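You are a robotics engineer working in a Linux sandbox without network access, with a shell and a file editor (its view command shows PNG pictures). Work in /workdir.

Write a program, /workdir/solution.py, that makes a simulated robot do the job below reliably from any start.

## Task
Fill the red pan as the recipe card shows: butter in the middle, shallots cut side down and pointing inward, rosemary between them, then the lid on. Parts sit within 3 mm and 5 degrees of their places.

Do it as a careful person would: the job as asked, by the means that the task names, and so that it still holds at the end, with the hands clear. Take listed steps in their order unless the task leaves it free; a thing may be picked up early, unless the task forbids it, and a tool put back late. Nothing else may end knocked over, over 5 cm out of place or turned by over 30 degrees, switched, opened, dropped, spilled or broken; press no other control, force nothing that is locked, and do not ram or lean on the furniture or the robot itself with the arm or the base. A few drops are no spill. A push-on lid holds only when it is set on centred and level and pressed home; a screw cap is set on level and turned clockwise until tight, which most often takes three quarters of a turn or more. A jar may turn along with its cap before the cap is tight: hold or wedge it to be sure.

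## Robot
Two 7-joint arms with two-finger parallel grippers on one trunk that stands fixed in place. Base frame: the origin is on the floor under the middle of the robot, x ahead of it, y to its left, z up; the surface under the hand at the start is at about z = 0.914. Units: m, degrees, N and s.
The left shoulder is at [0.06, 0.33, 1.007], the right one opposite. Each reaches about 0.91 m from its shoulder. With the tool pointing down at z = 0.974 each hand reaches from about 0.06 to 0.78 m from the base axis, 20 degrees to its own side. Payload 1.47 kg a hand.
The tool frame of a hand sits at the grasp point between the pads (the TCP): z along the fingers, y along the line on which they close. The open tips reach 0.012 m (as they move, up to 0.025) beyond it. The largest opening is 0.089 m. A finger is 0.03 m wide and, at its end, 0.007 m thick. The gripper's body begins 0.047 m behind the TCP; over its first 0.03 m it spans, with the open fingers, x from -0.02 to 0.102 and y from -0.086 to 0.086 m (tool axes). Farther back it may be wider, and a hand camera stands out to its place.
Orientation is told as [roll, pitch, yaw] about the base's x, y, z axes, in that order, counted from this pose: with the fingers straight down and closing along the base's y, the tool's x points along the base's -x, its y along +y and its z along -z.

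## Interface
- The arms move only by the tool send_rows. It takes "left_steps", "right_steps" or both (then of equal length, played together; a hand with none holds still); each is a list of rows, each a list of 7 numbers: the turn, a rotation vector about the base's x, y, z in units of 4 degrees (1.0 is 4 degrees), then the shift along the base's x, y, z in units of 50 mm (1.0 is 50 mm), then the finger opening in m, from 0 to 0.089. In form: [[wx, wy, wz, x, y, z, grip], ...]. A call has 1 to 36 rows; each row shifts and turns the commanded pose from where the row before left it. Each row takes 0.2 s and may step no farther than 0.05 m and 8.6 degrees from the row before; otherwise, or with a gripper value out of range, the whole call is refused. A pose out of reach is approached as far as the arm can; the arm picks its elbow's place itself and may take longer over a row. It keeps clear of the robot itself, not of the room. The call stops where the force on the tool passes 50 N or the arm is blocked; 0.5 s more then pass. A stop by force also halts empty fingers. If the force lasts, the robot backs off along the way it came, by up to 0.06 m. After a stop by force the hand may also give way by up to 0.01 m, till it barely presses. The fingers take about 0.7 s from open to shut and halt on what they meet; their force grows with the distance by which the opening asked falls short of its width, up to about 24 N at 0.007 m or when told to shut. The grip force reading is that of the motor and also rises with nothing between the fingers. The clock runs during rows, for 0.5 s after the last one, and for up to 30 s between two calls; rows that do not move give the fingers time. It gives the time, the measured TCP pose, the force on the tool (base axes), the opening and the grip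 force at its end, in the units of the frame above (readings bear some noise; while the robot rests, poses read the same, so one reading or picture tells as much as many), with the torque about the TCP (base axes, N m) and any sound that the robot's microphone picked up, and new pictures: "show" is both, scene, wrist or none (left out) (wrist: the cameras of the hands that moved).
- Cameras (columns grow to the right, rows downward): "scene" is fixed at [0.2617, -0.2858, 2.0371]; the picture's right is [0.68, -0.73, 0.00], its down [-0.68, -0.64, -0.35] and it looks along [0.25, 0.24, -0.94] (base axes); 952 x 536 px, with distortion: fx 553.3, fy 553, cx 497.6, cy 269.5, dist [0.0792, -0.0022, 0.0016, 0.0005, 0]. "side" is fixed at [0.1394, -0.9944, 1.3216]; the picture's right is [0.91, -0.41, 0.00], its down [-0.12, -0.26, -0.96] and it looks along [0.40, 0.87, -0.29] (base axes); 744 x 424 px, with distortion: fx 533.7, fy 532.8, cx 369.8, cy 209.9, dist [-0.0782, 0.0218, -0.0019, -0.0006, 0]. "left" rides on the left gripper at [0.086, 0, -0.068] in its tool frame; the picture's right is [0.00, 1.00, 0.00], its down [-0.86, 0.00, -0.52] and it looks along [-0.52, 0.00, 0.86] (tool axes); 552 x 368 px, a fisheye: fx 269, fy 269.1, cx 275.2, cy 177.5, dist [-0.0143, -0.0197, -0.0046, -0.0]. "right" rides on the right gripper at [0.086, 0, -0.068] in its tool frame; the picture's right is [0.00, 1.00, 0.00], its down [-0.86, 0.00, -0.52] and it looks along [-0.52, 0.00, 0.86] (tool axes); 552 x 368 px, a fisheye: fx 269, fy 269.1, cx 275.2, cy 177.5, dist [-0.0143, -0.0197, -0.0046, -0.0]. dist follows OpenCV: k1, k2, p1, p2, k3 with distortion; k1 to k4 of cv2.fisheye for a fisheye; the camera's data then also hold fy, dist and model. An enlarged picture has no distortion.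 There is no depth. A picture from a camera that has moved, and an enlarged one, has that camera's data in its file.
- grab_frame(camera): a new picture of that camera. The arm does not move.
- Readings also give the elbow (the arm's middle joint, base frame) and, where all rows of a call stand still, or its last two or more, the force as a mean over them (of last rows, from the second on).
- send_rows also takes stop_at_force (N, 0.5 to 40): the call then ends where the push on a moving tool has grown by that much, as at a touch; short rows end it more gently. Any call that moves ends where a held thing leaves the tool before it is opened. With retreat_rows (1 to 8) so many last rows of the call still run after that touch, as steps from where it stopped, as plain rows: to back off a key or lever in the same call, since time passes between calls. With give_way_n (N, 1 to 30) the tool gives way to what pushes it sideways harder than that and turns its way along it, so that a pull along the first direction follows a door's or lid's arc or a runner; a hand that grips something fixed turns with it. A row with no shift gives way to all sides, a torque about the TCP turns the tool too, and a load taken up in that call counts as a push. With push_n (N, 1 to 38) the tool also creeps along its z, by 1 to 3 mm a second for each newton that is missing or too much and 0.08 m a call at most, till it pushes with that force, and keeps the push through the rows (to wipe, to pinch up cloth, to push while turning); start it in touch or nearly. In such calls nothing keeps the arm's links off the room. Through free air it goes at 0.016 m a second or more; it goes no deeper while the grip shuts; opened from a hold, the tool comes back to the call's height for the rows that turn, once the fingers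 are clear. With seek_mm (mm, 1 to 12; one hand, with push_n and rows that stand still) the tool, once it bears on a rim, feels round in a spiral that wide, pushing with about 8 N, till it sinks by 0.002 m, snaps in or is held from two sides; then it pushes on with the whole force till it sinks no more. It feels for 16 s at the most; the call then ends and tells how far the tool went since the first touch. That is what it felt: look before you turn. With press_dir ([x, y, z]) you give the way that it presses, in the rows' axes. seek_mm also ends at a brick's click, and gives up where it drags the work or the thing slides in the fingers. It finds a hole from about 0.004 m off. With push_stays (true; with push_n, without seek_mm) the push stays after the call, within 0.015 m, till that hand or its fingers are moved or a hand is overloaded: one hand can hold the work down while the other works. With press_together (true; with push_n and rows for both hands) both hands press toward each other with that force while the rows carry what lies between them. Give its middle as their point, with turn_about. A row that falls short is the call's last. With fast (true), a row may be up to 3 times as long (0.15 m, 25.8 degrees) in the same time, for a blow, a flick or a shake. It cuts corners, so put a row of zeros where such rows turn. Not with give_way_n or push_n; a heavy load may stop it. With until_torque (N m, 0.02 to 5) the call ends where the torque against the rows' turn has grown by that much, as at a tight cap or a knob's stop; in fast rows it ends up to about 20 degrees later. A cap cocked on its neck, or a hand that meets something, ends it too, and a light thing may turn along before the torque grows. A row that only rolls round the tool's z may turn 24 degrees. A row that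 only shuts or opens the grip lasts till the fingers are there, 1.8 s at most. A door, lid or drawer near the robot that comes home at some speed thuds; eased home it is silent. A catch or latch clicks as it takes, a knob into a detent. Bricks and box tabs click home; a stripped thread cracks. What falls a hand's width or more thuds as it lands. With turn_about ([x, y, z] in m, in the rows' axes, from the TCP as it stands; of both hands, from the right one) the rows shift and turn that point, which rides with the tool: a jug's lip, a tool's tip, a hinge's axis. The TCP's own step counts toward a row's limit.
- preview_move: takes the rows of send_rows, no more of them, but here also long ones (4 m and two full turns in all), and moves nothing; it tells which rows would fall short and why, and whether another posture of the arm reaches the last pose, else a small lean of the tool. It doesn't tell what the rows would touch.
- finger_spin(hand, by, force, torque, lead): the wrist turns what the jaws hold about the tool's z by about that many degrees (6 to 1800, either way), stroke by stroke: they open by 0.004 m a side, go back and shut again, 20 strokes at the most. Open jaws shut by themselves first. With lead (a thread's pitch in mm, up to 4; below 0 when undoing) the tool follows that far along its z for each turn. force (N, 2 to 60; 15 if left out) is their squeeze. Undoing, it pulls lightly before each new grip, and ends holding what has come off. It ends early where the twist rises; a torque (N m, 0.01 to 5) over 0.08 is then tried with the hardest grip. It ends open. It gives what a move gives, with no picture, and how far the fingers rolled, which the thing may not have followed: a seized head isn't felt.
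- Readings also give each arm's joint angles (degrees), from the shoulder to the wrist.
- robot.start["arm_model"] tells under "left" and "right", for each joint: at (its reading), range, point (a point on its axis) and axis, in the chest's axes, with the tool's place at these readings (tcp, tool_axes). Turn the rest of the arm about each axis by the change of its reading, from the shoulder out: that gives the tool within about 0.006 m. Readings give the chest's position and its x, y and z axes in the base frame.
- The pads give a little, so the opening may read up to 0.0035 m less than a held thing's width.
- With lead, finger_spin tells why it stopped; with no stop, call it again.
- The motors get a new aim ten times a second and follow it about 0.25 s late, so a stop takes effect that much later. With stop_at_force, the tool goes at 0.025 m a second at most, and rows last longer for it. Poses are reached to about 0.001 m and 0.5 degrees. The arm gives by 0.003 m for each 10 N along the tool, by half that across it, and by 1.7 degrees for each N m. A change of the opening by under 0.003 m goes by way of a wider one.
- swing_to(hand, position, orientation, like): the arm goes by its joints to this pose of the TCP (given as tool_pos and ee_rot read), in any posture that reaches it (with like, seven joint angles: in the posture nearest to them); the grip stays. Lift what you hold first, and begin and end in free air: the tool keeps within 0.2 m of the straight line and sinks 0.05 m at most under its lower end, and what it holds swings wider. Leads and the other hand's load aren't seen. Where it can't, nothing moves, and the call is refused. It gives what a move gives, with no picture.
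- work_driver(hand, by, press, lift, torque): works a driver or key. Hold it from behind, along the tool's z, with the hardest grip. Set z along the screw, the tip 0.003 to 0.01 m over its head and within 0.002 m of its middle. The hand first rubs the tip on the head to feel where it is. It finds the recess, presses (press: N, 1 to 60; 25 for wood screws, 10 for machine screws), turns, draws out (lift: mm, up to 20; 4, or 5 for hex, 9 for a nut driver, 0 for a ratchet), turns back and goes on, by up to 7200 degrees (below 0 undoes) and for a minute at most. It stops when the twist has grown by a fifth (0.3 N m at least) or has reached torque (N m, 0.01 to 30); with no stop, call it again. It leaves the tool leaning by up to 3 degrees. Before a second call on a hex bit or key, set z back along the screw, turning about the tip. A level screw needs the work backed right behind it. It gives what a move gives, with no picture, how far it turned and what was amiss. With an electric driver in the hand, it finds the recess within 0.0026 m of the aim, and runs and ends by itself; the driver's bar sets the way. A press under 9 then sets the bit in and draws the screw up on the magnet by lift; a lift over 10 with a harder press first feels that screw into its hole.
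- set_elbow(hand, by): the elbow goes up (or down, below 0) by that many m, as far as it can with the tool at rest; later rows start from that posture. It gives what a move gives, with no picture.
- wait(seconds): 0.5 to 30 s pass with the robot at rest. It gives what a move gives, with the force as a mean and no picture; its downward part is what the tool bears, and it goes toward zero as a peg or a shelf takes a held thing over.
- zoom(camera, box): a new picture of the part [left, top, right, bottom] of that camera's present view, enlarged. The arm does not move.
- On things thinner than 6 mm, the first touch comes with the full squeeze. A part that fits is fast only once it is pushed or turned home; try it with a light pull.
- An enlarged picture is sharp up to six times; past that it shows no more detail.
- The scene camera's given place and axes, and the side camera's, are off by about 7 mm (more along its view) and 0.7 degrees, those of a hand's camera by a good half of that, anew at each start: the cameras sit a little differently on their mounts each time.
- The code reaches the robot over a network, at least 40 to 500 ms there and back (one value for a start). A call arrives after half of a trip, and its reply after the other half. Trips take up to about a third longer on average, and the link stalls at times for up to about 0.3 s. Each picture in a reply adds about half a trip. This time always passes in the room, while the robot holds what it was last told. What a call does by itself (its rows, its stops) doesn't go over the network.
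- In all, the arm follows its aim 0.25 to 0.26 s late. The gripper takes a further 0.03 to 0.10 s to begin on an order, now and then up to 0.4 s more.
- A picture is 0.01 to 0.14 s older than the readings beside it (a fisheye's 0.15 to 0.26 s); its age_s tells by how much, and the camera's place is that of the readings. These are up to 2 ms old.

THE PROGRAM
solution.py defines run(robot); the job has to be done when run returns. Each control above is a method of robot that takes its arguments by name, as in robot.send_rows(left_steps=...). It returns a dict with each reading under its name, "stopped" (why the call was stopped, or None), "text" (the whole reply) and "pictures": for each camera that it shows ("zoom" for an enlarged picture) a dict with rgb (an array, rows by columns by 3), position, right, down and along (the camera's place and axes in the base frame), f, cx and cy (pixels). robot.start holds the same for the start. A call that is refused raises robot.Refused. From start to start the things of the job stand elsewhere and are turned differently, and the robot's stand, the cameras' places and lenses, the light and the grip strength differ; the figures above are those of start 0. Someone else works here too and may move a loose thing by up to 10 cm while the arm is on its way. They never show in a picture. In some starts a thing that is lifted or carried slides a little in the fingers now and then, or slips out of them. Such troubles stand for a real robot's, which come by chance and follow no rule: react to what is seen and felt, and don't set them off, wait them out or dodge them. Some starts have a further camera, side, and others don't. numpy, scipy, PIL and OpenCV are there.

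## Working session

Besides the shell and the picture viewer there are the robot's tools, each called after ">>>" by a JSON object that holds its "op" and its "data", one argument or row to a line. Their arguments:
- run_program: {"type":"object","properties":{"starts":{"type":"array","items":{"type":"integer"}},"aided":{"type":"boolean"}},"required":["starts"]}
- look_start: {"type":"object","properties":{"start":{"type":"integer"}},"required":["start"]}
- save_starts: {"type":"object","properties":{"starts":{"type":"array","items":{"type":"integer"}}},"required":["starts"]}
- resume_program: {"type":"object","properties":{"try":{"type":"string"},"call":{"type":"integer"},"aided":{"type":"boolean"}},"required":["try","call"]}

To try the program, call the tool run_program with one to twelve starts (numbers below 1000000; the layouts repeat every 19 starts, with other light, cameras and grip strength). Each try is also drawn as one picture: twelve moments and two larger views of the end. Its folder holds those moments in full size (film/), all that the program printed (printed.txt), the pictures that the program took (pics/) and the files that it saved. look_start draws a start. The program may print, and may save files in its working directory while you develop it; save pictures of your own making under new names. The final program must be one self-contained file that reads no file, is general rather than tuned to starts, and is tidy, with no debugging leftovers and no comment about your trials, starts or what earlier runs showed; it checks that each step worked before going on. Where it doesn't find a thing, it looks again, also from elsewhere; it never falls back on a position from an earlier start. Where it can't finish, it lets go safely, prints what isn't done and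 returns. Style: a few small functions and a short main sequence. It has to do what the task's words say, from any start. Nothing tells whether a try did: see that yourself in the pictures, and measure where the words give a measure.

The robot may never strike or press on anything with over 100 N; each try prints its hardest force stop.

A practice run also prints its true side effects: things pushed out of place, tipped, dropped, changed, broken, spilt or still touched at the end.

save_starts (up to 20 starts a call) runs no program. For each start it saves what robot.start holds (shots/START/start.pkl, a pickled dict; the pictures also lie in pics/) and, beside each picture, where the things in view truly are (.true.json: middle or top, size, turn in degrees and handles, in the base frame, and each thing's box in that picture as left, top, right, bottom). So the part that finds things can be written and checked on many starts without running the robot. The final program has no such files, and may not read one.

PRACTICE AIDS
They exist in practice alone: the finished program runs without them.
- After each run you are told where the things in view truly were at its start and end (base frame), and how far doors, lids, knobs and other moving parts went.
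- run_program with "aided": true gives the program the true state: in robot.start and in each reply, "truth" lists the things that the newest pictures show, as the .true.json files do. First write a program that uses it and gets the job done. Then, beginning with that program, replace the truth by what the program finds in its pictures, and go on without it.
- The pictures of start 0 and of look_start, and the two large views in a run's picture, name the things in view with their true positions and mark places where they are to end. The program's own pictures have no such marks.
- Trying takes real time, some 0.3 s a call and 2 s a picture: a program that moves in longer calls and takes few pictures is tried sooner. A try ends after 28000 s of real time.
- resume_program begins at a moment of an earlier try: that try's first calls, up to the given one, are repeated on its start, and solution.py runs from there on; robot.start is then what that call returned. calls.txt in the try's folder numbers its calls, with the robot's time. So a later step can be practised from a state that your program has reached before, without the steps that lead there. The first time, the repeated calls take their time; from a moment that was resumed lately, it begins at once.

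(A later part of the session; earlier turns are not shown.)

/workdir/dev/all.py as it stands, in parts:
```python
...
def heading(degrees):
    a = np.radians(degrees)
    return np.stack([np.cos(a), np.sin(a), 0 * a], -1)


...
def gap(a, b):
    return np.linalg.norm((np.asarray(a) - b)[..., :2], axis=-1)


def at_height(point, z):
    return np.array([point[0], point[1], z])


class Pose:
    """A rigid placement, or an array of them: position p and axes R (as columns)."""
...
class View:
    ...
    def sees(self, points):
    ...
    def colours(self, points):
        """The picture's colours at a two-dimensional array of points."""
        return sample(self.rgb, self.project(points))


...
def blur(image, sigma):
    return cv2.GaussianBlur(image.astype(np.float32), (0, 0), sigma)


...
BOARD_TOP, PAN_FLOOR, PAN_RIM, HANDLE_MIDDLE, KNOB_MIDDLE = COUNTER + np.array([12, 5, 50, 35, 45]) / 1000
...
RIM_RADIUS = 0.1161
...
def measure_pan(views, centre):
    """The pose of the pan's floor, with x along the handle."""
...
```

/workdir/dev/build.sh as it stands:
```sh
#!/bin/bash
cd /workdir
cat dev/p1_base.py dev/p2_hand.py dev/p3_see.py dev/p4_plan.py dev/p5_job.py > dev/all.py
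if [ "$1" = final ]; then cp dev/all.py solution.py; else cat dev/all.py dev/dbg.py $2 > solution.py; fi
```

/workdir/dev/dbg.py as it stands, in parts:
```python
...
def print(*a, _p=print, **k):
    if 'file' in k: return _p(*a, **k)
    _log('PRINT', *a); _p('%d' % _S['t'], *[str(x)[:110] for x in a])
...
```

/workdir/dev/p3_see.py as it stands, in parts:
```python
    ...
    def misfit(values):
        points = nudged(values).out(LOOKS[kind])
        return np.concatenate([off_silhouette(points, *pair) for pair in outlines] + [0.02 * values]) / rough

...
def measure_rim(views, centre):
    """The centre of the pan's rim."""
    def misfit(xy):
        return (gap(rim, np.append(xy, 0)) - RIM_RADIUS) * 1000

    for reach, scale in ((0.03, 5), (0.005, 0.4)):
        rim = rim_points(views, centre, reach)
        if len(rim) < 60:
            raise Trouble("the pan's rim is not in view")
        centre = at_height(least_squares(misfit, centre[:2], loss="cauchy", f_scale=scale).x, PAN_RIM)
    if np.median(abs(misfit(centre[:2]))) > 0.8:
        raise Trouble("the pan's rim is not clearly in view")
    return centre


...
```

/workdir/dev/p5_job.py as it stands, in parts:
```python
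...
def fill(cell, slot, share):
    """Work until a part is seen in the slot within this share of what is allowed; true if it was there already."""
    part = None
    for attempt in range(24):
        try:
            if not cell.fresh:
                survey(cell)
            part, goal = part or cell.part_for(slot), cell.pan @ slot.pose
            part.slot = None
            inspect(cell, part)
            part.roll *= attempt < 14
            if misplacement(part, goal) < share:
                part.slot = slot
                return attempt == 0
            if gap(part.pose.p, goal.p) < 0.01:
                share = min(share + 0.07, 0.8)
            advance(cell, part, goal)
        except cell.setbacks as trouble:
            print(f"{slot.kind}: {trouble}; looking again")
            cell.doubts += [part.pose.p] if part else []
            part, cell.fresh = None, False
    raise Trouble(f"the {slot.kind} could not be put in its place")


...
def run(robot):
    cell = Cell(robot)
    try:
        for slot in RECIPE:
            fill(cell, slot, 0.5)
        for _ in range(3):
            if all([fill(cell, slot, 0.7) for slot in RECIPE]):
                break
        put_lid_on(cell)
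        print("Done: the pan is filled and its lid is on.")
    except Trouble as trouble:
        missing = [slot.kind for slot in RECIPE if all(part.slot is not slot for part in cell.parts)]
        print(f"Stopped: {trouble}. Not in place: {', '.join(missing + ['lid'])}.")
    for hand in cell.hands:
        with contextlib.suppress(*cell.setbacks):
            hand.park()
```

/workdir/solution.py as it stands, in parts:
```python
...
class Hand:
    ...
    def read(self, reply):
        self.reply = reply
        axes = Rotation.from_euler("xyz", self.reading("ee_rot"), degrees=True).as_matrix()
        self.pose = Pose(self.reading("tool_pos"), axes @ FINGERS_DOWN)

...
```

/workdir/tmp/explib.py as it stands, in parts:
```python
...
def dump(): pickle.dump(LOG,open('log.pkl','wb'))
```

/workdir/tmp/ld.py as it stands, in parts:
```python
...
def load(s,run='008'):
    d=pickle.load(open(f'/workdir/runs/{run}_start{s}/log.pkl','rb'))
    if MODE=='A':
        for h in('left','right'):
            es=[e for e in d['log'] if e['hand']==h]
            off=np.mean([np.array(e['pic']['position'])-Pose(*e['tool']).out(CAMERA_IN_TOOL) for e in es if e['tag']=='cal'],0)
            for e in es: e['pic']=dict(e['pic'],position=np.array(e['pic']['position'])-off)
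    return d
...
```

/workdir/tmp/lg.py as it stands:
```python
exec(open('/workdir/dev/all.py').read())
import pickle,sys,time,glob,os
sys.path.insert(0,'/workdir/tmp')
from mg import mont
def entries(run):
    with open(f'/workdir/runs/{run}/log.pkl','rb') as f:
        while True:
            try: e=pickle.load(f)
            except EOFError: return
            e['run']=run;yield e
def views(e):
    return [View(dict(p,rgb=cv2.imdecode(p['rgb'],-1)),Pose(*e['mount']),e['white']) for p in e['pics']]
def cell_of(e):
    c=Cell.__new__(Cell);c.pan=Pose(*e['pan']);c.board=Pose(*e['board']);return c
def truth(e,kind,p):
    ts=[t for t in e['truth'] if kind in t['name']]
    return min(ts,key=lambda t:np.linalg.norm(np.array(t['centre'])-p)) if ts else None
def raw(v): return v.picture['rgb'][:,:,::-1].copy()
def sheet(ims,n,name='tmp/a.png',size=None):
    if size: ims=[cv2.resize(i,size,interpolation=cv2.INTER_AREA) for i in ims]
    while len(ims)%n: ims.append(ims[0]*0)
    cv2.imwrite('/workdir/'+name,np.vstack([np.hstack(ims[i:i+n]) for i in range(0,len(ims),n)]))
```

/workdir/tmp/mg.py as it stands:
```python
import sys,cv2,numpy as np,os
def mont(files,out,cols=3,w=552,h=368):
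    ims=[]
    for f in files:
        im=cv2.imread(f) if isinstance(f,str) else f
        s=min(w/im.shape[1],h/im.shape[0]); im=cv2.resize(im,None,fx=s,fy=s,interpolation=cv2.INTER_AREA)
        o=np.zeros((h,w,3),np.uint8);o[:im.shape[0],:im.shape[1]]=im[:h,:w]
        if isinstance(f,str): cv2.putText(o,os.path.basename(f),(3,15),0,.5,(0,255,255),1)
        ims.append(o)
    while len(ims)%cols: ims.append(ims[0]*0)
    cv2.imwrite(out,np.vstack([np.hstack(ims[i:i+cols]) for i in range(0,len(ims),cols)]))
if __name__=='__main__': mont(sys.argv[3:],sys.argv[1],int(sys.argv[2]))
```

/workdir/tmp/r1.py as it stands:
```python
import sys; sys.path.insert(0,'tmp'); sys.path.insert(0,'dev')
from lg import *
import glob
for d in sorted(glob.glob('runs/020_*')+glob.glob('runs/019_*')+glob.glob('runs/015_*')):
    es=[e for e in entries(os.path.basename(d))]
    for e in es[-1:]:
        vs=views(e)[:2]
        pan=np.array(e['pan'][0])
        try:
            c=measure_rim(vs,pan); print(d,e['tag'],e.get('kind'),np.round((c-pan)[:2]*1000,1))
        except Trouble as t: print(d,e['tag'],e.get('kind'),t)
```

View /workdir/tmp/a.png

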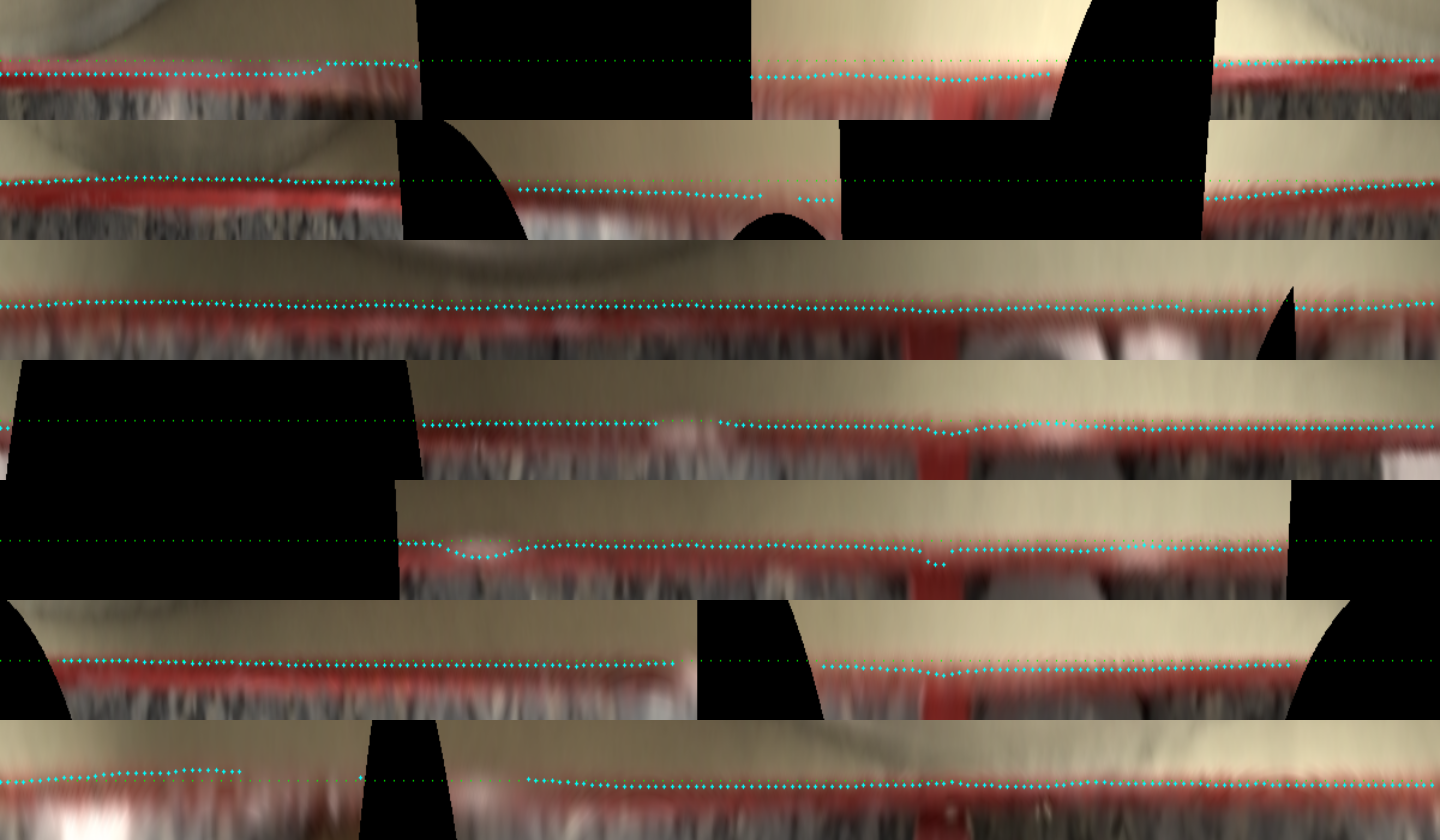

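```bash
cd /workdir && cat > tmp/r3.py <<'E'
import sys; sys.path.insert(0,'tmp')
from lg import *
out=[]
radii=RIM_RADIUS+np.arange(-.006,.006,.0002)
for d in sorted(glob.glob('runs/01[1569]_*')+glob.glob('runs/020_*')):
    run=os.path.basename(d); n=0; nl=0
    for e in entries(run):
        pan=np.array(e['pan'][0])
        if e['tag']=='sweep' and gap(e['point'],pan)<.02 and n<(3 if run[:3] in('011','015','016') else 1): n+=1; vs=views(e)
        elif e['tag']=='look' and gap(e['point'],pan)<.08 and e['kind']!='knob' and nl<8: nl+=1; vs=views(e)[:2]
        else: continue
        t=truth(e,'enamel',pan)
        if t is None: continue
        try: pose=measure_pan(vs,pan) if e['tag']=='sweep' else Pose(*e['pan'])
        except Trouble as tr: print(run,tr); continue
        c=np.array(t['centre'])-.0725*pose.R[:,0]
        exact=t['yaw']==-125
        if exact:
            c2=np.r_[np.round((c[0]-.01)/.05)*.05+.01,np.round((c[1]+.025)/.05)*.05-.025,0]
            exact=gap(c,c2)<.0012
            if exact: c=c2
        pts=at_height(c,PAN_RIM)+heading(np.arange(0,360,2.))[:,None]*radii[:,None]
        out.append(dict(run=run,tag=e['tag'],exact=exact,c=c,yaw=pose.yaw,tyaw=t['yaw'],now=(pose.p-c)[:2]*1e3,white=e['white'],
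            rgb=np.float16([v.colours(pts) for v in vs]),sees=np.array([v.sees(pts).all(1) for v in vs]),eye=np.array([v.pose.p for v in vs])))
pickle.dump(out,open('tmp/rims.pkl','wb')); print(len(out))
E
OMP_NUM_THREADS=1 python tmp/r3.py
cat > tmp/r4.py <<'E'
import sys; sys.path.insert(0,'tmp')
from lg import *
D=pickle.load(open('tmp/rims.pkl','rb'))
rr=np.arange(-6,6,.2); H=heading(np.arange(0,360,2.))[:,:2]
def red(rgb): return (rgb[...,0]-rgb[...,1])/(rgb.mean(-1)+.03)
def g(x): return np.gradient(blur(x,2),axis=1)
EST={'red':lambda c:g(red(c)),'green':lambda c:-g(c[...,1]),'green2':lambda c:-g(c[...,1]**2.2),'r-g':lambda c:g(c[...,0]-c[...,1]),
 'r-2g':lambda c:g(c[...,0]-2*c[...,1]),'r-1.5g':lambda c:g(c[...,0]-1.5*c[...,1]),
 'prod':lambda c:np.maximum(g(red(c)),0)*np.maximum(-g(c[...,1]),0)}
np.set_printoptions(precision=2,suppress=True)
for name,f in EST.items():
  for gate in (0,1):
    res=[]
    for d in D:
        A=[];b=[]
        for c,s in zip(np.float32(d['rgb']),d['sees']):
            rise=g(red(c)); k=rise.argmax(1); ok=s&(rise.max(1)>.012)
            sc=f(c)
            if gate: sc=np.where((np.arange(60)>k[:,None]-12)&(np.arange(60)<k[:,None]+3),sc,-9)
            A.append(H[ok]); b.append(rr[sc.argmax(1)][ok])
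        A=np.concatenate(A);b=np.concatenate(b)
        x=least_squares(lambda x:A@x[:2]+x[2]-b,[0,0,0],loss='cauchy',f_scale=.4)
        res.append([*x.x,np.median(abs(x.fun)),d['exact'],d['tag']=='sweep'])
    res=np.array(res)
    for tag,m in (('sweep',(res[:,4]==1)&(res[:,5]==1)),('swp-r',(res[:,4]==0)&(res[:,5]==1)),('look ',(res[:,4]==1)&(res[:,5]==0))):
        r=res[m]; e=np.hypot(r[:,0],r[:,1])
        print('%-7s g%d %s n%d'%(name,gate,tag,m.sum()),'mean',r[:,:3].mean(0),'sd',r[:,:3].std(0),'rms %.2f max %.2f'%(np.sqrt((e**2).mean()),e.max()),'res %.2f max %.2f'%(r[:,3].mean(),r[:,3].max()))
E
OMP_NUM_THREADS=1 python tmp/r4.py
```

```text
283
red     g0 sweep n44 mean [-0.02 -0.2   0.14] sd [0.27 0.38 0.21] rms 0.51 max 0.99 res 0.21 max 0.29
red     g0 swp-r n39 mean [-0.03 -0.01  0.15] sd [0.26 0.42 0.19] rms 0.49 max 1.03 res 0.20 max 0.30
red     g0 look  n112 mean [ 0.14 -0.51  0.18] sd [0.36 0.38 0.4 ] rms 0.74 max 2.00 res 0.17 max 0.44
red     g1 sweep n44 mean [-0.02 -0.2   0.14] sd [0.27 0.38 0.21] rms 0.51 max 0.99 res 0.21 max 0.29
red     g1 swp-r n39 mean [-0.03 -0.01  0.15] sd [0.26 0.42 0.19] rms 0.49 max 1.03 res 0.20 max 0.30
red     g1 look  n112 mean [ 0.14 -0.51  0.18] sd [0.36 0.38 0.4 ] rms 0.74 max 2.00 res 0.17 max 0.44
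green   g0 sweep n44 mean [-0.01 -0.21 -0.13] sd [0.26 0.4  0.18] rms 0.52 max 1.02 res 0.20 max 0.31
green   g0 swp-r n39 mean [-0.02 -0.01 -0.14] sd [0.25 0.41 0.17] rms 0.48 max 1.06 res 0.18 max 0.30
green   g0 look  n112 mean [ 0.35 -0.31  0.21] sd [0.79 0.56 0.8 ] rms 1.08 max 3.65 res 0.18 max 0.72
green   g1 sweep n44 mean [-0.01 -0.21 -0.12] sd [0.26 0.4  0.18] rms 0.52 max 1.03 res 0.19 max 0.28
green   g1 swp-r n39 mean [-0.02 -0.   -0.13] sd [0.25 0.41 0.17] rms 0.48 max 1.06 res 0.18 max 0.29
green   g1 look  n112 mean [ 0.19 -0.41  0.02] sd [0.46 0.42 0.49] rms 0.77 max 2.27 res 0.15 max 0.37
green2  g0 sweep n44 mean [-0.01 -0.14 -0.45] sd [0.26 0.39 0.15] rms 0.49 max 0.92 res 0.20 max 0.31
green2  g0 swp-r n39 mean [-0.04  0.05 -0.45] sd [0.25 0.4  0.17] rms 0.48 max 1.10 res 0.18 max 0.32
green2  g0 look  n112 mean [ 0.34 -0.3  -0.12] sd [0.57 0.49 0.63] rms 0.88 max 3.45 res 0.16 max 0.55
green2  g1 sweep n44 mean [-0.01 -0.14 -0.44] sd [0.26 0.39 0.15] rms 0.49 max 0.92 res 0.20 max 0.31
green2  g1 swp-r n39 mean [-0.04  0.05 -0.44] sd [0.26 0.4  0.17] rms 0.48 max 1.10 res 0.18 max 0.31
green2  g1 look  n112 mean [ 0.28 -0.35 -0.19] sd [0.44 0.41 0.49] rms 0.75 max 2.33 res 0.15 max 0.38
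r-g     g0 sweep n44 mean [-0.01  0.05 -0.38] sd [0.26 0.42 0.18] rms 0.50 max 1.04 res 0.24 max 0.36
r-g     g0 swp-r n39 mean [-0.12  0.22 -0.38] sd [0.35 0.4  0.17] rms 0.59 max 1.42 res 0.21 max 0.35
r-g     g0 look  n112 mean [ 0.32 -0.36 -0.2 ] sd [0.3  0.37 0.38] rms 0.68 max 1.55 res 0.15 max 0.32
r-g     g1 sweep n44 mean [-0.01  0.05 -0.38] sd [0.26 0.42 0.18] rms 0.50 max 1.04 res 0.24 max 0.36
r-g     g1 swp-r n39 mean [-0.12  0.22 -0.38] sd [0.35 0.4  0.17] rms 0.59 max 1.43 res 0.21 max 0.36
r-g     g1 look  n112 mean [ 0.37 -0.33 -0.15] sd [0.38 0.39 0.45] rms 0.73 max 2.01 res 0.16 max 0.34
r-2g    g0 sweep n44 mean [-0.02 -0.13 -0.21] sd [0.26 0.39 0.17] rms 0.49 max 0.94 res 0.20 max 0.29
r-2g    g0 swp-r n39 mean [-0.04  0.06 -0.21] sd [0.26 0.4  0.17] rms 0.49 max 1.12 res 0.18 max 0.29
r-2g    g0 look  n112 mean [ 0.25 -0.38 -0.01] sd [0.47 0.42 0.5 ] rms 0.78 max 2.23 res 0.15 max 0.44
r-2g    g1 sweep n44 mean [-0.02 -0.13 -0.21] sd [0.26 0.39 0.17] rms 0.49 max 0.94 res 0.20 max 0.29
r-2g    g1 swp-r n39 mean [-0.04  0.06 -0.21] sd [0.26 0.4  0.17] rms 0.49 max 1.12 res 0.18 max 0.28
r-2g    g1 look  n112 mean [ 0.24 -0.38 -0.02] sd [0.44 0.41 0.48] rms 0.76 max 2.10 res 0.15 max 0.40
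r-1.5g  g0 sweep n44 mean [-0.02 -0.09 -0.26] sd [0.26 0.39 0.17] rms 0.48 max 0.93 res 0.20 max 0.30
r-1.5g  g0 swp-r n39 mean [-0.06  0.09 -0.25] sd [0.27 0.4  0.17] rms 0.50 max 1.17 res 0.18 max 0.28
r-1.5g  g0 look  n112 mean [ 0.28 -0.36 -0.03] sd [0.45 0.41 0.49] rms 0.76 max 2.09 res 0.15 max 0.40
r-1.5g  g1 sweep n44 mean [-0.02 -0.09 -0.25] sd [0.26 0.39 0.17] rms 0.48 max 0.93 res 0.20 max 0.30
r-1.5g  g1 swp-r n39 mean [-0.06  0.09 -0.25] sd [0.27 0.4  0.18] rms 0.50 max 1.17 res 0.18 max 0.28
r-1.5g  g1 look  n112 mean [ 0.28 -0.36 -0.03] sd [0.44 0.41 0.49] rms 0.75 max 2.06 res 0.15 max 0.40
prod    g0 sweep n44 mean [-0.01 -0.22  0.01] sd [0.26 0.4  0.19] rms 0.53 max 1.03 res 0.20 max 0.29
prod    g0 swp-r n39 mean [-0.03 -0.02  0.01] sd [0.25 0.42 0.18] rms 0.49 max 1.03 res 0.18 max 0.30
prod    g0 look  n112 mean [ 0.22 -0.44  0.15] sd [0.53 0.43 0.54] rms 0.84 max 2.81 res 0.16 max 0.47
prod    g1 sweep n44 mean [-0.01 -0.22  0.01] sd [0.26 0.39 0.19] rms 0.52 max 1.03 res 0.20 max 0.29
prod    g1 swp-r n39 mean [-0.03 -0.02  0.01] sd [0.25 0.42 0.18] rms 0.49 max 1.04 res 0.18 max 0.29
prod    g1 look  n112 mean [ 0.18 -0.44  0.12] sd [0.45 0.42 0.48] rms 0.78 max 2.25 res 0.16 max 0.41
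```

```bash
cd /workdir && cat >> tmp/m1.py <<'E'
print('again top', sorted([(v[0],k) for k in again for v in again[k]])[-10:])
print('adj', sorted([(v[0],k[0]) for k in adj for v in adj[k]]))
E
python tmp/m1.py | tail -2
python - <<'E'
def sub(p,a,b):
    s=open(p).read(); assert s.count(a)==1,(p,a,s.count(a)); open(p,'w').write(s.replace(a,b))
sub('dev/p3_see.py',"np.median(abs(misfit(centre[:2]))) > 0.8","np.median(abs(misfit(centre[:2]))) > 1.6")
sub('dev/p5_job.py',"fill(cell, slot, 0.5)","fill(cell, slot, 0.4)")
sub('dev/p5_job.py',"fill(cell, slot, 0.7)","fill(cell, slot, 0.65)")
sub('dev/p5_job.py',"share = min(share + 0.07, 0.8)","share = min(share + 0.05, 0.8)")
E
bash dev/build.sh final; OMP_NUM_THREADS=1 python tmp/r1.py | grep -vc "not in view"; diff tmp/final_v1.py solution.py
```

```text
again top [(0.46, 'shallot'), (0.47, 'butter'), (0.47, 'rosemary'), (0.48, 'rosemary'), (0.48, 'shallot'), (0.5, 'shallot'), (0.52, 'shallot'), (0.54, 'shallot'), (0.55, 'rosemary'), (0.61, 'shallot')]
adj [(0.09, 's'), (0.11, 'b'), (0.12, 'r'), (0.15, 's'), (0.19, 's'), (0.19, 's'), (0.2, 's'), (0.21, 's'), (0.21, 's'), (0.23, 's'), (0.25, 's'), (0.26, 'r'), (0.3, 'r'), (0.3, 's'), (0.3, 's'), (0.31, 'r'), (0.32, 's'), (0.35, 's'), (0.36, 's'), (0.38, 's'), (0.38, 's'), (0.41, 'r'), (0.47, 'r'), (0.5, 'r'), (0.63, 's'), (0.66, 's'), (0.75, 's'), (1.1, 'r'), (1.67, 'r')]
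1
733c733
<     if np.median(abs(misfit(centre[:2]))) > 0.8:
---
>     if np.median(abs(misfit(centre[:2]))) > 1.6:
1166c1166
<                 share = min(share + 0.07, 0.8)
---
>                 share = min(share + 0.05, 0.8)
1288c1288
<             fill(cell, slot, 0.5)
---
>             fill(cell, slot, 0.4)
1290c1290
<             if all([fill(cell, slot, 0.7) for slot in RECIPE]):
---
>             if all([fill(cell, slot, 0.65) for slot in RECIPE]):
```

>>> {"op": "run_program", "data": {
  "starts": [112,113,114,115,116,117,118,121,122,127,129,140],
  "aided": false
}}

```text
start 112: the program ran to its end; ended at 1552 s after 723 calls; force stops 0; side effects: none; picture: runs/023_start112/film.png
truly, at the start (base frame, m): red enamel pan middle [0.618, -0.235, 0.939], turned -125.0 degrees; butter pat middle [0.732, 0.166, 0.934], turned 43.0 degrees; shallot half middle [0.804, 0.123, 0.923], turned -61.0 degrees; shallot half middle [0.524, 0.061, 0.935], turned 70.0 degrees; shallot half middle [0.664, 0.163, 0.935], turned -98.0 degrees; shallot half middle [0.68, 0.26, 0.923], turned -85.0 degrees; shallot half middle [0.569, 0.253, 0.923], turned 50.0 degrees; rosemary sprig middle [0.597, 0.088, 0.934], turned -79.0 degrees; rosemary sprig middle [0.509, 0.195, 0.934], turned 80.0 degrees; glass pan lid middle [0.618, -0.47, 0.94], turned -75.0 degrees
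truly, at the end (base frame, m): red enamel pan middle [0.618, -0.235, 0.939], turned -125.0 degrees; butter pat middle [0.66, -0.175, 0.927], turned -125.0 degrees; shallot half middle [0.621, -0.23, 0.928], turned 55.0 degrees; shallot half middle [0.719, -0.143, 0.928], turned -150.0 degrees; shallot half middle [0.671, -0.109, 0.928], turned -99.0 degrees; shallot half middle [0.678, -0.239, 0.928], turned 106.0 degrees; shallot half middle [0.593, -0.179, 0.928], turned 4.0 degrees; rosemary sprig middle [0.719, -0.2, 0.927], turned -22.0 degrees; rosemary sprig middle [0.616, -0.127, 0.927], turned 132.0 degrees; glass pan lid middle [0.66, -0.176, 0.983], turned -47.0 degrees
butter: the fingers shut on nothing; looking again
shallot: stopped in row 13 (left hand): the held thing left the tool; the commanded pose is now the measured one; looking again
shallot: stopped in row 15 (right hand): the held thing left the tool; the commanded pose is now the measured one; looking again
Done: the pan is filled and its lid is on.

start 113: the program ran to its end; ended at 853 s after 462 calls; force stops 0; side effects: none; picture: runs/023_start113/film.png
truly, at the start (base frame, m): red enamel pan middle [0.458, -0.2, 0.939], turned -126.0 degrees; butter pat middle [0.514, 0.226, 0.934], turned -114.0 degrees; shallot half middle [0.578, 0.144, 0.935], turned -86.0 degrees; shallot half middle [0.387, 0.297, 0.93], turned -119.0 degrees; shallot half middle [0.476, 0.128, 0.935], turned 0.0 degrees; shallot half middle [0.647, 0.191, 0.923], turned 154.0 degrees; shallot half middle [0.313, 0.161, 0.923], turned -158.0 degrees; rosemary sprig middle [0.448, 0.178, 0.934], turned -7.0 degrees; rosemary sprig middle [0.546, 0.311, 0.922], turned 47.0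 degrees; glass pan lid middle [0.491, -0.394, 0.94], turned -84.0 degrees; bamboo board middle [0.48, 0.16, 0.92], turned -90.0 degrees
truly, at the end (base frame, m): red enamel pan middle [0.458, -0.2, 0.939], turned -126.0 degrees; butter pat middle [0.501, -0.141, 0.927], turned -126.0 degrees; shallot half middle [0.512, -0.075, 0.928], turned -100.0 degrees; shallot half middle [0.462, -0.194, 0.928], turned 54.0 degrees; shallot half middle [0.558, -0.11, 0.928], turned -150.0 degrees; shallot half middle [0.434, -0.144, 0.928], turned 3.0 degrees; shallot half middle [0.518, -0.205, 0.928], turned 105.0 degrees; rosemary sprig middle [0.559, -0.166, 0.927], turned -23.0 degrees; rosemary sprig middle [0.458, -0.092, 0.927], turned 131.0 degrees; glass pan lid middle [0.501, -0.141, 0.983], turned -53.0 degrees; bamboo board middle [0.48, 0.16, 0.92], turned -90.0 degrees
Done: the pan is filled and its lid is on.

start 114: the program ran to its end; ended at 1349 s after 637 calls; force stops 0; side effects: none; picture: runs/023_start114/film.png
truly, at the start (base frame, m): red enamel pan middle [0.518, -0.184, 0.939], turned -125.0 degrees; butter pat middle [0.585, 0.133, 0.934], turned 139.0 degrees; shallot half middle [0.616, 0.308, 0.929], turned 90.0 degrees; shallot half middle [0.418, 0.319, 0.923], turned -56.0 degrees; shallot half middle [0.378, 0.255, 0.931], turned 175.0 degrees; shallot half middle [0.369, 0.113, 0.929], turned -110.0 degrees; shallot half middle [0.71, 0.264, 0.923], turned -166.0 degrees; rosemary sprig middle [0.499, 0.23, 0.934], turned -88.0 degrees; rosemary sprig middle [0.712, 0.11, 0.922], turned 85.0 degrees; glass pan lid middle [0.521, -0.381, 0.94], turned -62.0 degrees; bamboo board middle [0.531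, 0.173, 0.92], turned -94.0 degrees
truly, at the end (base frame, m): red enamel pan middle [0.518, -0.184, 0.939], turned -125.0 degrees; butter pat middle [0.561, -0.126, 0.927], turned 145.0 degrees; shallot half middle [0.571, -0.06, 0.928], turned -99.0 degrees; shallot half middle [0.521, -0.179, 0.928], turned 54.0 degrees; shallot half middle [0.578, -0.189, 0.928], turned 106.0 degrees; shallot half middle [0.494, -0.128, 0.928], turned 4.0 degrees; shallot half middle [0.619, -0.093, 0.928], turned -151.0 degrees; rosemary sprig middle [0.518, -0.078, 0.927], turned 132.0 degrees; rosemary sprig middle [0.619, -0.15, 0.927], turned -23.0 degrees; glass pan lid middle [0.561, -0.126, 0.983], turned -34.0 degrees; bamboo board middle [0.531, 0.173, 0.92], turned -94.0 degrees
shallot: stopped in row 7 (left hand): the held thing left the tool; the commanded pose is now the measured one; looking again
Done: the pan is filled and its lid is on.

start 115: the program ran to its end; ended at 1080 s after 598 calls; force stops 0; side effects: none; picture: runs/023_start115/film.png
truly, at the start (base frame, m): red enamel pan middle [0.418, -0.334, 0.939], turned -125.0 degrees; butter pat middle [0.379, 0.057, 0.934], turned 104.0 degrees; shallot half middle [0.466, 0.022, 0.935], turned 53.0 degrees; shallot half middle [0.481, 0.18, 0.93], turned 42.0 degrees; shallot half middle [0.627, 0.174, 0.93], turned -48.0 degrees; shallot half middle [0.322, 0.152, 0.923], turned 83.0 degrees; shallot half middle [0.385, 0.14, 0.935], turned -137.0 degrees; rosemary sprig middle [0.648, 0.028, 0.925], turned 16.0 degrees; rosemary sprig middle [0.32, 0.004, 0.922], turned -100.0 degrees; glass pan lid middle [0.391, -0.59, 0.94], turned -91.0 degrees; bamboo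 board middle [0.475, 0.052, 0.92], turned -92.0 degrees
truly, at the end (base frame, m): red enamel pan middle [0.418, -0.334, 0.939], turned -125.0 degrees; butter pat middle [0.46, -0.276, 0.927], turned 55.0 degrees; shallot half middle [0.517, -0.243, 0.928], turned -150.0 degrees; shallot half middle [0.478, -0.339, 0.928], turned 107.0 degrees; shallot half middle [0.422, -0.33, 0.928], turned 55.0 degrees; shallot half middle [0.394, -0.279, 0.928], turned 4.0 degrees; shallot half middle [0.471, -0.209, 0.928], turned -99.0 degrees; rosemary sprig middle [0.519, -0.3, 0.927], turned -22.0 degrees; rosemary sprig middle [0.417, -0.228, 0.927], turned 132.0 degrees; glass pan lid middle [0.459, -0.276, 0.983], turned -45.0 degrees; recipe card middle [0.709, -0.503, 1.047], turned -88.0 degrees
shallot: the shallot slipped from the fingers; looking again
Done: the pan is filled and its lid is on.

start 116: the program ran to its end; ended at 1511 s after 769 calls; force stops 0; side effects: none; picture: runs/023_start116/film.png
truly, at the start (base frame, m): red enamel pan middle [0.568, -0.234, 0.939], turned -125.0 degrees; butter pat middle [0.534, 0.047, 0.934], turned 77.0 degrees; shallot half middle [0.726, 0.197, 0.934], turned 150.0 degrees; shallot half middle [0.601, 0.264, 0.923], turned 85.0 degrees; shallot half middle [0.682, 0.071, 0.935], turned -132.0 degrees; shallot half middle [0.418, 0.082, 0.929], turned -132.0 degrees; shallot half middle [0.603, 0.075, 0.935], turned 56.0 degrees; rosemary sprig middle [0.42, 0.207, 0.928], turned 37.0 degrees; rosemary sprig middle [0.492, 0.25, 0.922], turned 29.0 degrees; glass pan lid middle [0.582, -0.422, 0.94], turned -82.0 degrees; bamboo board middle [0.58, 0.11, 0.92], turned -90.0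 degrees
truly, at the end (base frame, m): red enamel pan middle [0.568, -0.234, 0.939], turned -125.0 degrees; butter pat middle [0.609, -0.175, 0.927], turned 55.0 degrees; shallot half middle [0.621, -0.11, 0.928], turned -99.0 degrees; shallot half middle [0.63, -0.239, 0.928], turned 106.0 degrees; shallot half middle [0.572, -0.231, 0.928], turned 55.0 degrees; shallot half middle [0.544, -0.18, 0.928], turned 4.0 degrees; shallot half middle [0.667, -0.143, 0.928], turned -151.0 degrees; rosemary sprig middle [0.67, -0.199, 0.927], turned -22.0 degrees; rosemary sprig middle [0.566, -0.128, 0.927], turned 132.0 degrees; glass pan lid middle [0.61, -0.174, 0.983], turned -57.0 degrees
shallot: stopped in row 8 (right hand): the held thing left the tool; the commanded pose is now the measured one; looking again
shallot: stopped in row 8 (left hand): the held thing left the tool; the commanded pose is now the measured one; looking again
rosemary: the pictures of the rosemary do not agree; looking again
rosemary: it slipped from the fingers; looking again
Done: the pan is filled and its lid is on.

start 117: the program ran to its end; ended at 1030 s after 558 calls; force stops 0; side effects: none; picture: runs/023_start117/film.png
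truly, at the start (base frame, m): red enamel pan middle [0.509, -0.297, 0.939], turned -124.0 degrees; butter pat middle [0.541, 0.039, 0.934], turned 37.0 degrees; shallot half middle [0.727, 0.15, 0.935], turned -31.0 degrees; shallot half middle [0.763, 0.048, 0.93], turned -154.0 degrees; shallot half middle [0.592, 0.184, 0.935], turned 153.0 degrees; shallot half middle [0.68, 0.222, 0.931], turned -138.0 degrees; shallot half middle [0.631, 0.05, 0.935], turned -122.0 degrees; rosemary sprig middle [0.655, -0.001, 0.934], turned 3.0 degrees; rosemary sprig middle [0.386, 0.196, 0.922], turned 8.0 degrees; glass pan lid middle [0.526, -0.539, 0.94], turned -82.0 degrees; bamboo board middle [0.602, 0.086, 0.92], turned -86.0 degrees
truly, at the end (base frame, m): red enamel pan middle [0.509, -0.297, 0.939], turned -124.0 degrees; butter pat middle [0.55, -0.237, 0.927], turned -34.0 degrees; shallot half middle [0.569, -0.3, 0.928], turned 108.0 degrees; shallot half middle [0.559, -0.171, 0.928], turned -98.0 degrees; shallot half middle [0.483, -0.242, 0.928], turned 5.0 degrees; shallot half middle [0.512, -0.292, 0.928], turned 55.0 degrees; shallot half middle [0.607, -0.204, 0.928], turned -150.0 degrees; rosemary sprig middle [0.61, -0.261, 0.927], turned -21.0 degrees; rosemary sprig middle [0.506, -0.19, 0.927], turned 133.0 degrees; glass pan lid middle [0.549, -0.236, 0.983], turned -48.0 degrees
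rosemary: no free rosemary is in view; looking again
Done: the pan is filled and its lid is on.

start 118: the program ran to its end; ended at 1243 s after 662 calls; force stops 0; side effects: none; picture: runs/023_start118/film.png
truly, at the start (base frame, m): red enamel pan middle [0.518, -0.284, 0.939], turned -125.0 degrees; butter pat middle [0.631, 0.144, 0.934], turned -61.0 degrees; shallot half middle [0.529, 0.212, 0.935], turned -179.0 degrees; shallot half middle [0.661, 0.201, 0.935], turned -160.0 degrees; shallot half middle [0.561, 0.092, 0.935], turned 22.0 degrees; shallot half middle [0.351, 0.155, 0.923], turned -44.0 degrees; shallot half middle [0.462, 0.143, 0.935], turned -13.0 degrees; rosemary sprig middle [0.714, 0.032, 0.922], turned -149.0 degrees; rosemary sprig middle [0.414, 0.038, 0.934], turned 87.0 degrees; glass pan lid middle [0.48, -0.511, 0.94], turned -88.0 degrees; bamboo board middle [0.522, 0.098, 0.92], turned -88.0 degrees
truly, at the end (base frame, m): red enamel pan middle [0.518, -0.284, 0.939], turned -125.0 degrees; butter pat middle [0.56, -0.225, 0.927], turned -35.0 degrees; shallot half middle [0.571, -0.16, 0.928], turned -99.0 degrees; shallot half middle [0.493, -0.23, 0.928], turned 4.0 degrees; shallot half middle [0.522, -0.28, 0.928], turned 56.0 degrees; shallot half middle [0.579, -0.288, 0.928], turned 106.0 degrees; shallot half middle [0.618, -0.193, 0.928], turned -150.0 degrees; rosemary sprig middle [0.618, -0.25, 0.927], turned -22.0 degrees; rosemary sprig middle [0.516, -0.178, 0.927], turned 132.0 degrees; glass pan lid middle [0.56, -0.226, 0.983], turned -53.0 degrees
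shallot: stopped in row 8 (right hand): the held thing left the tool; the commanded pose is now the measured one; looking again
shallot: stopped in row 29 (left hand): the held thing left the tool; the commanded pose is now the measured one; looking again
Done: the pan is filled and its lid is on.

start 121: the program ran to its end; ended at 1737 s after 810 calls; force stops 0; side effects: none; picture: runs/023_start121/film.png
truly, at the start (base frame, m): red enamel pan middle [0.745, -0.234, 0.939], turned -79.0 degrees; butter pat middle [0.527, 0.156, 0.934], turned -112.0 degrees; shallot half middle [0.46, 0.195, 0.935], turned 139.0 degrees; shallot half middle [0.583, 0.123, 0.935], turned 41.0 degrees; shallot half middle [0.516, 0.275, 0.923], turned -68.0 degrees; shallot half middle [0.304, 0.058, 0.923], turned -116.0 degrees; shallot half middle [0.664, 0.151, 0.923], turned 33.0 degrees; rosemary sprig middle [0.422, 0.159, 0.932], turned 159.0 degrees; rosemary sprig middle [0.415, -0.068, 0.922], turned 135.0 degrees; glass pan lid middle [0.892, -0.405, 0.94], turned -32.0 degrees; bamboo board middle [0.502, 0.067, 0.92], turned -43.0 degrees
truly, at the end (base frame, m): red enamel pan middle [0.745, -0.234, 0.939], turned -79.0 degrees; butter pat middle [0.731, -0.163, 0.927], turned -169.0 degrees; shallot half middle [0.789, -0.194, 0.928], turned 152.0 degrees; shallot half middle [0.692, -0.11, 0.928], turned -53.0 degrees; shallot half middle [0.743, -0.228, 0.928], turned 101.0 degrees; shallot half middle [0.688, -0.213, 0.928], turned 50.0 degrees; shallot half middle [0.75, -0.098, 0.928], turned -106.0 degrees; rosemary sprig middle [0.668, -0.161, 0.927], turned 178.0 degrees; rosemary sprig middle [0.789, -0.138,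 0.927], turned 24.0 degrees; glass pan lid middle [0.732, -0.163, 0.983], turned -13.0 degrees
shallot: stopped in row 2 (right hand): the held thing left the tool; the commanded pose is now the measured one; looking again
rosemary: the fingers shut on nothing; looking again
Done: the pan is filled and its lid is on.

start 122: the program ran to its end; ended at 1353 s after 699 calls; force stops 0; side effects: none; picture: runs/023_start122/film.png
truly, at the start (base frame, m): red enamel pan middle [0.418, -0.234, 0.939], turned -125.0 degrees; butter pat middle [0.27, 0.184, 0.928], turned -166.0 degrees; shallot half middle [0.516, 0.264, 0.923], turned 2.0 degrees; shallot half middle [0.275, 0.107, 0.929], turned -91.0 degrees; shallot half middle [0.449, 0.135, 0.935], turned -112.0 degrees; shallot half middle [0.606, 0.135, 0.923], turned 94.0 degrees; shallot half middle [0.628, 0.058, 0.923], turned 39.0 degrees; rosemary sprig middle [0.396, 0.252, 0.926], turned 59.0 degrees; rosemary sprig middle [0.333, 0.127, 0.934], turned -82.0 degrees; glass pan lid middle [0.422, -0.431, 0.94], turned -95.0 degrees; bamboo board middle [0.43, 0.11, 0.92], turned -90.0 degrees
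truly, at the end (base frame, m): red enamel pan middle [0.418, -0.234, 0.939], turned -125.0 degrees; butter pat middle [0.46, -0.175, 0.927], turned 145.0 degrees; shallot half middle [0.393, -0.18, 0.928], turned 3.0 degrees; shallot half middle [0.477, -0.239, 0.928], turned 108.0 degrees; shallot half middle [0.421, -0.23, 0.928], turned 55.0 degrees; shallot half middle [0.471, -0.109, 0.928], turned -99.0 degrees; shallot half middle [0.518, -0.143, 0.928], turned -151.0 degrees; rosemary sprig middle [0.417, -0.128, 0.927], turned 132.0 degrees; rosemary sprig middle [0.518, -0.199, 0.927], turned -22.0 degrees; glass pan lid middle [0.46, -0.175, 0.983], turned -60.0 degrees; recipe card middle [0.699, -0.425, 1.047], turned -90.0 degrees; bamboo board middle [0.43, 0.11, 0.92], turned -90.0 degrees
shallot: stopped in row 9 (right hand): the held thing left the tool; the commanded pose is now the measured one; looking again
shallot: there is no way to move the shallot; looking again
Done: the pan is filled and its lid is on.

start 127: the program ran to its end; ended at 1482 s after 758 calls; force stops 0; side effects: none; picture: runs/023_start127/film.png
truly, at the start (base frame, m): red enamel pan middle [0.52, -0.242, 0.939], turned -123.0 degrees; butter pat middle [0.591, 0.135, 0.934], turned -138.0 degrees; shallot half middle [0.402, 0.238, 0.932], turned 97.0 degrees; shallot half middle [0.479, 0.177, 0.935], turned 22.0 degrees; shallot half middle [0.693, 0.086, 0.923], turned -88.0 degrees; shallot half middle [0.645, 0.194, 0.935], turned 1.0 degrees; shallot half middle [0.559, 0.263, 0.923], turned -153.0 degrees; rosemary sprig middle [0.56, 0.051, 0.934], turned -84.0 degrees; rosemary sprig middle [0.357, 0.136, 0.922], turned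 -56.0 degrees; glass pan lid middle [0.525, -0.473, 0.94], turned -86.0 degrees; bamboo board middle [0.53, 0.11, 0.92], turned -90.0 degrees
truly, at the end (base frame, m): red enamel pan middle [0.52, -0.242, 0.939], turned -123.0 degrees; butter pat middle [0.56, -0.181, 0.927], turned -123.0 degrees; shallot half middle [0.494, -0.187, 0.928], turned 6.0 degrees; shallot half middle [0.569, -0.115, 0.928], turned -97.0 degrees; shallot half middle [0.617, -0.147, 0.928], turned -149.0 degrees; shallot half middle [0.581, -0.244, 0.928], turned 108.0 degrees; shallot half middle [0.524, -0.236, 0.928], turned 57.0 degrees; rosemary sprig middle [0.62, -0.203, 0.927], turned -20.0 degrees; rosemary sprig middle [0.515, -0.135, 0.927], turned 134.0 degrees; glass pan lid middle [0.56, -0.181, 0.983], turned -52.0 degrees
Done: the pan is filled and its lid is on.

start 129: the program ran to its end; ended at 2776 s after 909 calls; force stops 0; side effects: none; picture: runs/023_start129/film.png
truly, at the start (base frame, m): red enamel pan middle [0.568, -0.184, 0.939], turned -125.0 degrees; butter pat middle [0.411, 0.16, 0.922], turned 115.0 degrees; shallot half middle [0.668, 0.245, 0.935], turned 35.0 degrees; shallot half middle [0.759, 0.276, 0.923], turned -42.0 degrees; shallot half middle [0.528, 0.305, 0.923], turned 163.0 degrees; shallot half middle [0.431, 0.097, 0.931], turned 101.0 degrees; shallot half middle [0.532, 0.095, 0.935], turned -159.0 degrees; rosemary sprig middle [0.737, 0.129, 0.929], turned -165.0 degrees; rosemary sprig middle [0.626, 0.126, 0.934], turned -150.0 degrees; glass pan lid middle [0.603, -0.387, 0.94], turned -92.0 degrees; bamboo board middle [0.58, 0.16, 0.92], turned -90.0 degrees
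truly, at the end (base frame, m): red enamel pan middle [0.568, -0.184, 0.939], turned -125.0 degrees; butter pat middle [0.609, -0.125, 0.927], turned 145.0 degrees; shallot half middle [0.628, -0.188, 0.928], turned 107.0 degrees; shallot half middle [0.57, -0.116, 0.934], turned 113.0 degrees; shallot half middle [0.543, -0.128, 0.928], turned 4.0 degrees; shallot half middle [0.621, -0.06, 0.928], turned -99.0 degrees; shallot half middle [0.668, -0.092, 0.928], turned -150.0 degrees; rosemary sprig middle [0.737, 0.129, 0.929], turned -165.0 degrees; rosemary sprig middle [0.626, 0.126, 0.934], turned -150.0 degrees; glass pan lid middle [0.603, -0.387, 0.94], turned -92.0 degrees
shallot: stopped in row 13 (left hand): the held thing left the tool; the commanded pose is now the measured one; looking again
shallot: stopped in row 16 (right hand): the held thing left the tool; the commanded pose is now the measured one; looking again
shallot: no free shallot is in view; looking again
shallot: no free shallot is in view; looking again
shallot: no free shallot is in view; looking again
shallot: no free shallot is in view; looking again
shallot: no free shallot is in view; looking again
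shallot: no free shallot is in view; looking again
shallot: no free shallot is in view; looking again
shallot: no free shallot is in view; looking again
shallot: no free shallot is in view; looking again
shallot: no free shallot is in view; looking again
shallot: no free shallot is in view; looking again
shallot: no free shallot is in view; looking again
shallot: no free shallot is in view; looking again
shallot: no free shallot is in view; looking again
shallot: no free shallot is in view; looking again
shallot: no free shallot is in view; looking again
shallot: no free shallot is in view; looking again
shallot: no free shallot is in view; looking again
shallot: no free shallot is in view; looking again
shallot: no free shallot is in view; looking again
shallot: no free shallot is in view; looking again
Stopped: the shallot could not be put in its place. Not in place: shallot, rosemary, rosemary, lid.

start 140: the program ran to its end; ended at 1465 s after 695 calls; force stops 0; side effects: none; picture: runs/023_start140/film.png
truly, at the start (base frame, m): red enamel pan middle [0.745, -0.235, 0.939], turned -79.0 degrees; butter pat middle [0.527, 0.156, 0.934], turned -112.0 degrees; shallot half middle [0.46, 0.195, 0.935], turned 139.0 degrees; shallot half middle [0.583, 0.123, 0.935], turned 41.0 degrees; shallot half middle [0.516, 0.274, 0.923], turned -68.0 degrees; shallot half middle [0.304, 0.058, 0.923], turned -116.0 degrees; shallot half middle [0.664, 0.151, 0.923], turned 32.0 degrees; rosemary sprig middle [0.422, 0.159, 0.932], turned 159.0 degrees; rosemary sprig middle [0.415, -0.069, 0.922], turned 135.0 degrees; glass pan lid middle [0.892, -0.406, 0.94], turned -32.0 degrees; bamboo board middle [0.502, 0.067, 0.92], turned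 -43.0 degrees
truly, at the end (base frame, m): red enamel pan middle [0.745, -0.235, 0.939], turned -79.0 degrees; butter pat middle [0.732, -0.163, 0.927], turned -169.0 degrees; shallot half middle [0.789, -0.195, 0.928], turned 151.0 degrees; shallot half middle [0.691, -0.11, 0.928], turned -54.0 degrees; shallot half middle [0.744, -0.229, 0.928], turned 100.0 degrees; shallot half middle [0.687, -0.213, 0.928], turned 51.0 degrees; shallot half middle [0.749, -0.099, 0.928], turned -105.0 degrees; rosemary sprig middle [0.668, -0.161, 0.927], turned 178.0 degrees; rosemary sprig middle [0.789, -0.138, 0.927], turned 24.0 degrees; glass pan lid middle [0.731, -0.162, 0.983], turned -13.0 degrees
shallot: stopped in row 17 (left hand): the held thing left the tool; the commanded pose is now the measured one; looking again
rosemary: stopped in row 20 (right hand): the held thing left the tool; the commanded pose is now the measured one; looking again
Done: the pan is filled and its lid is on.
```

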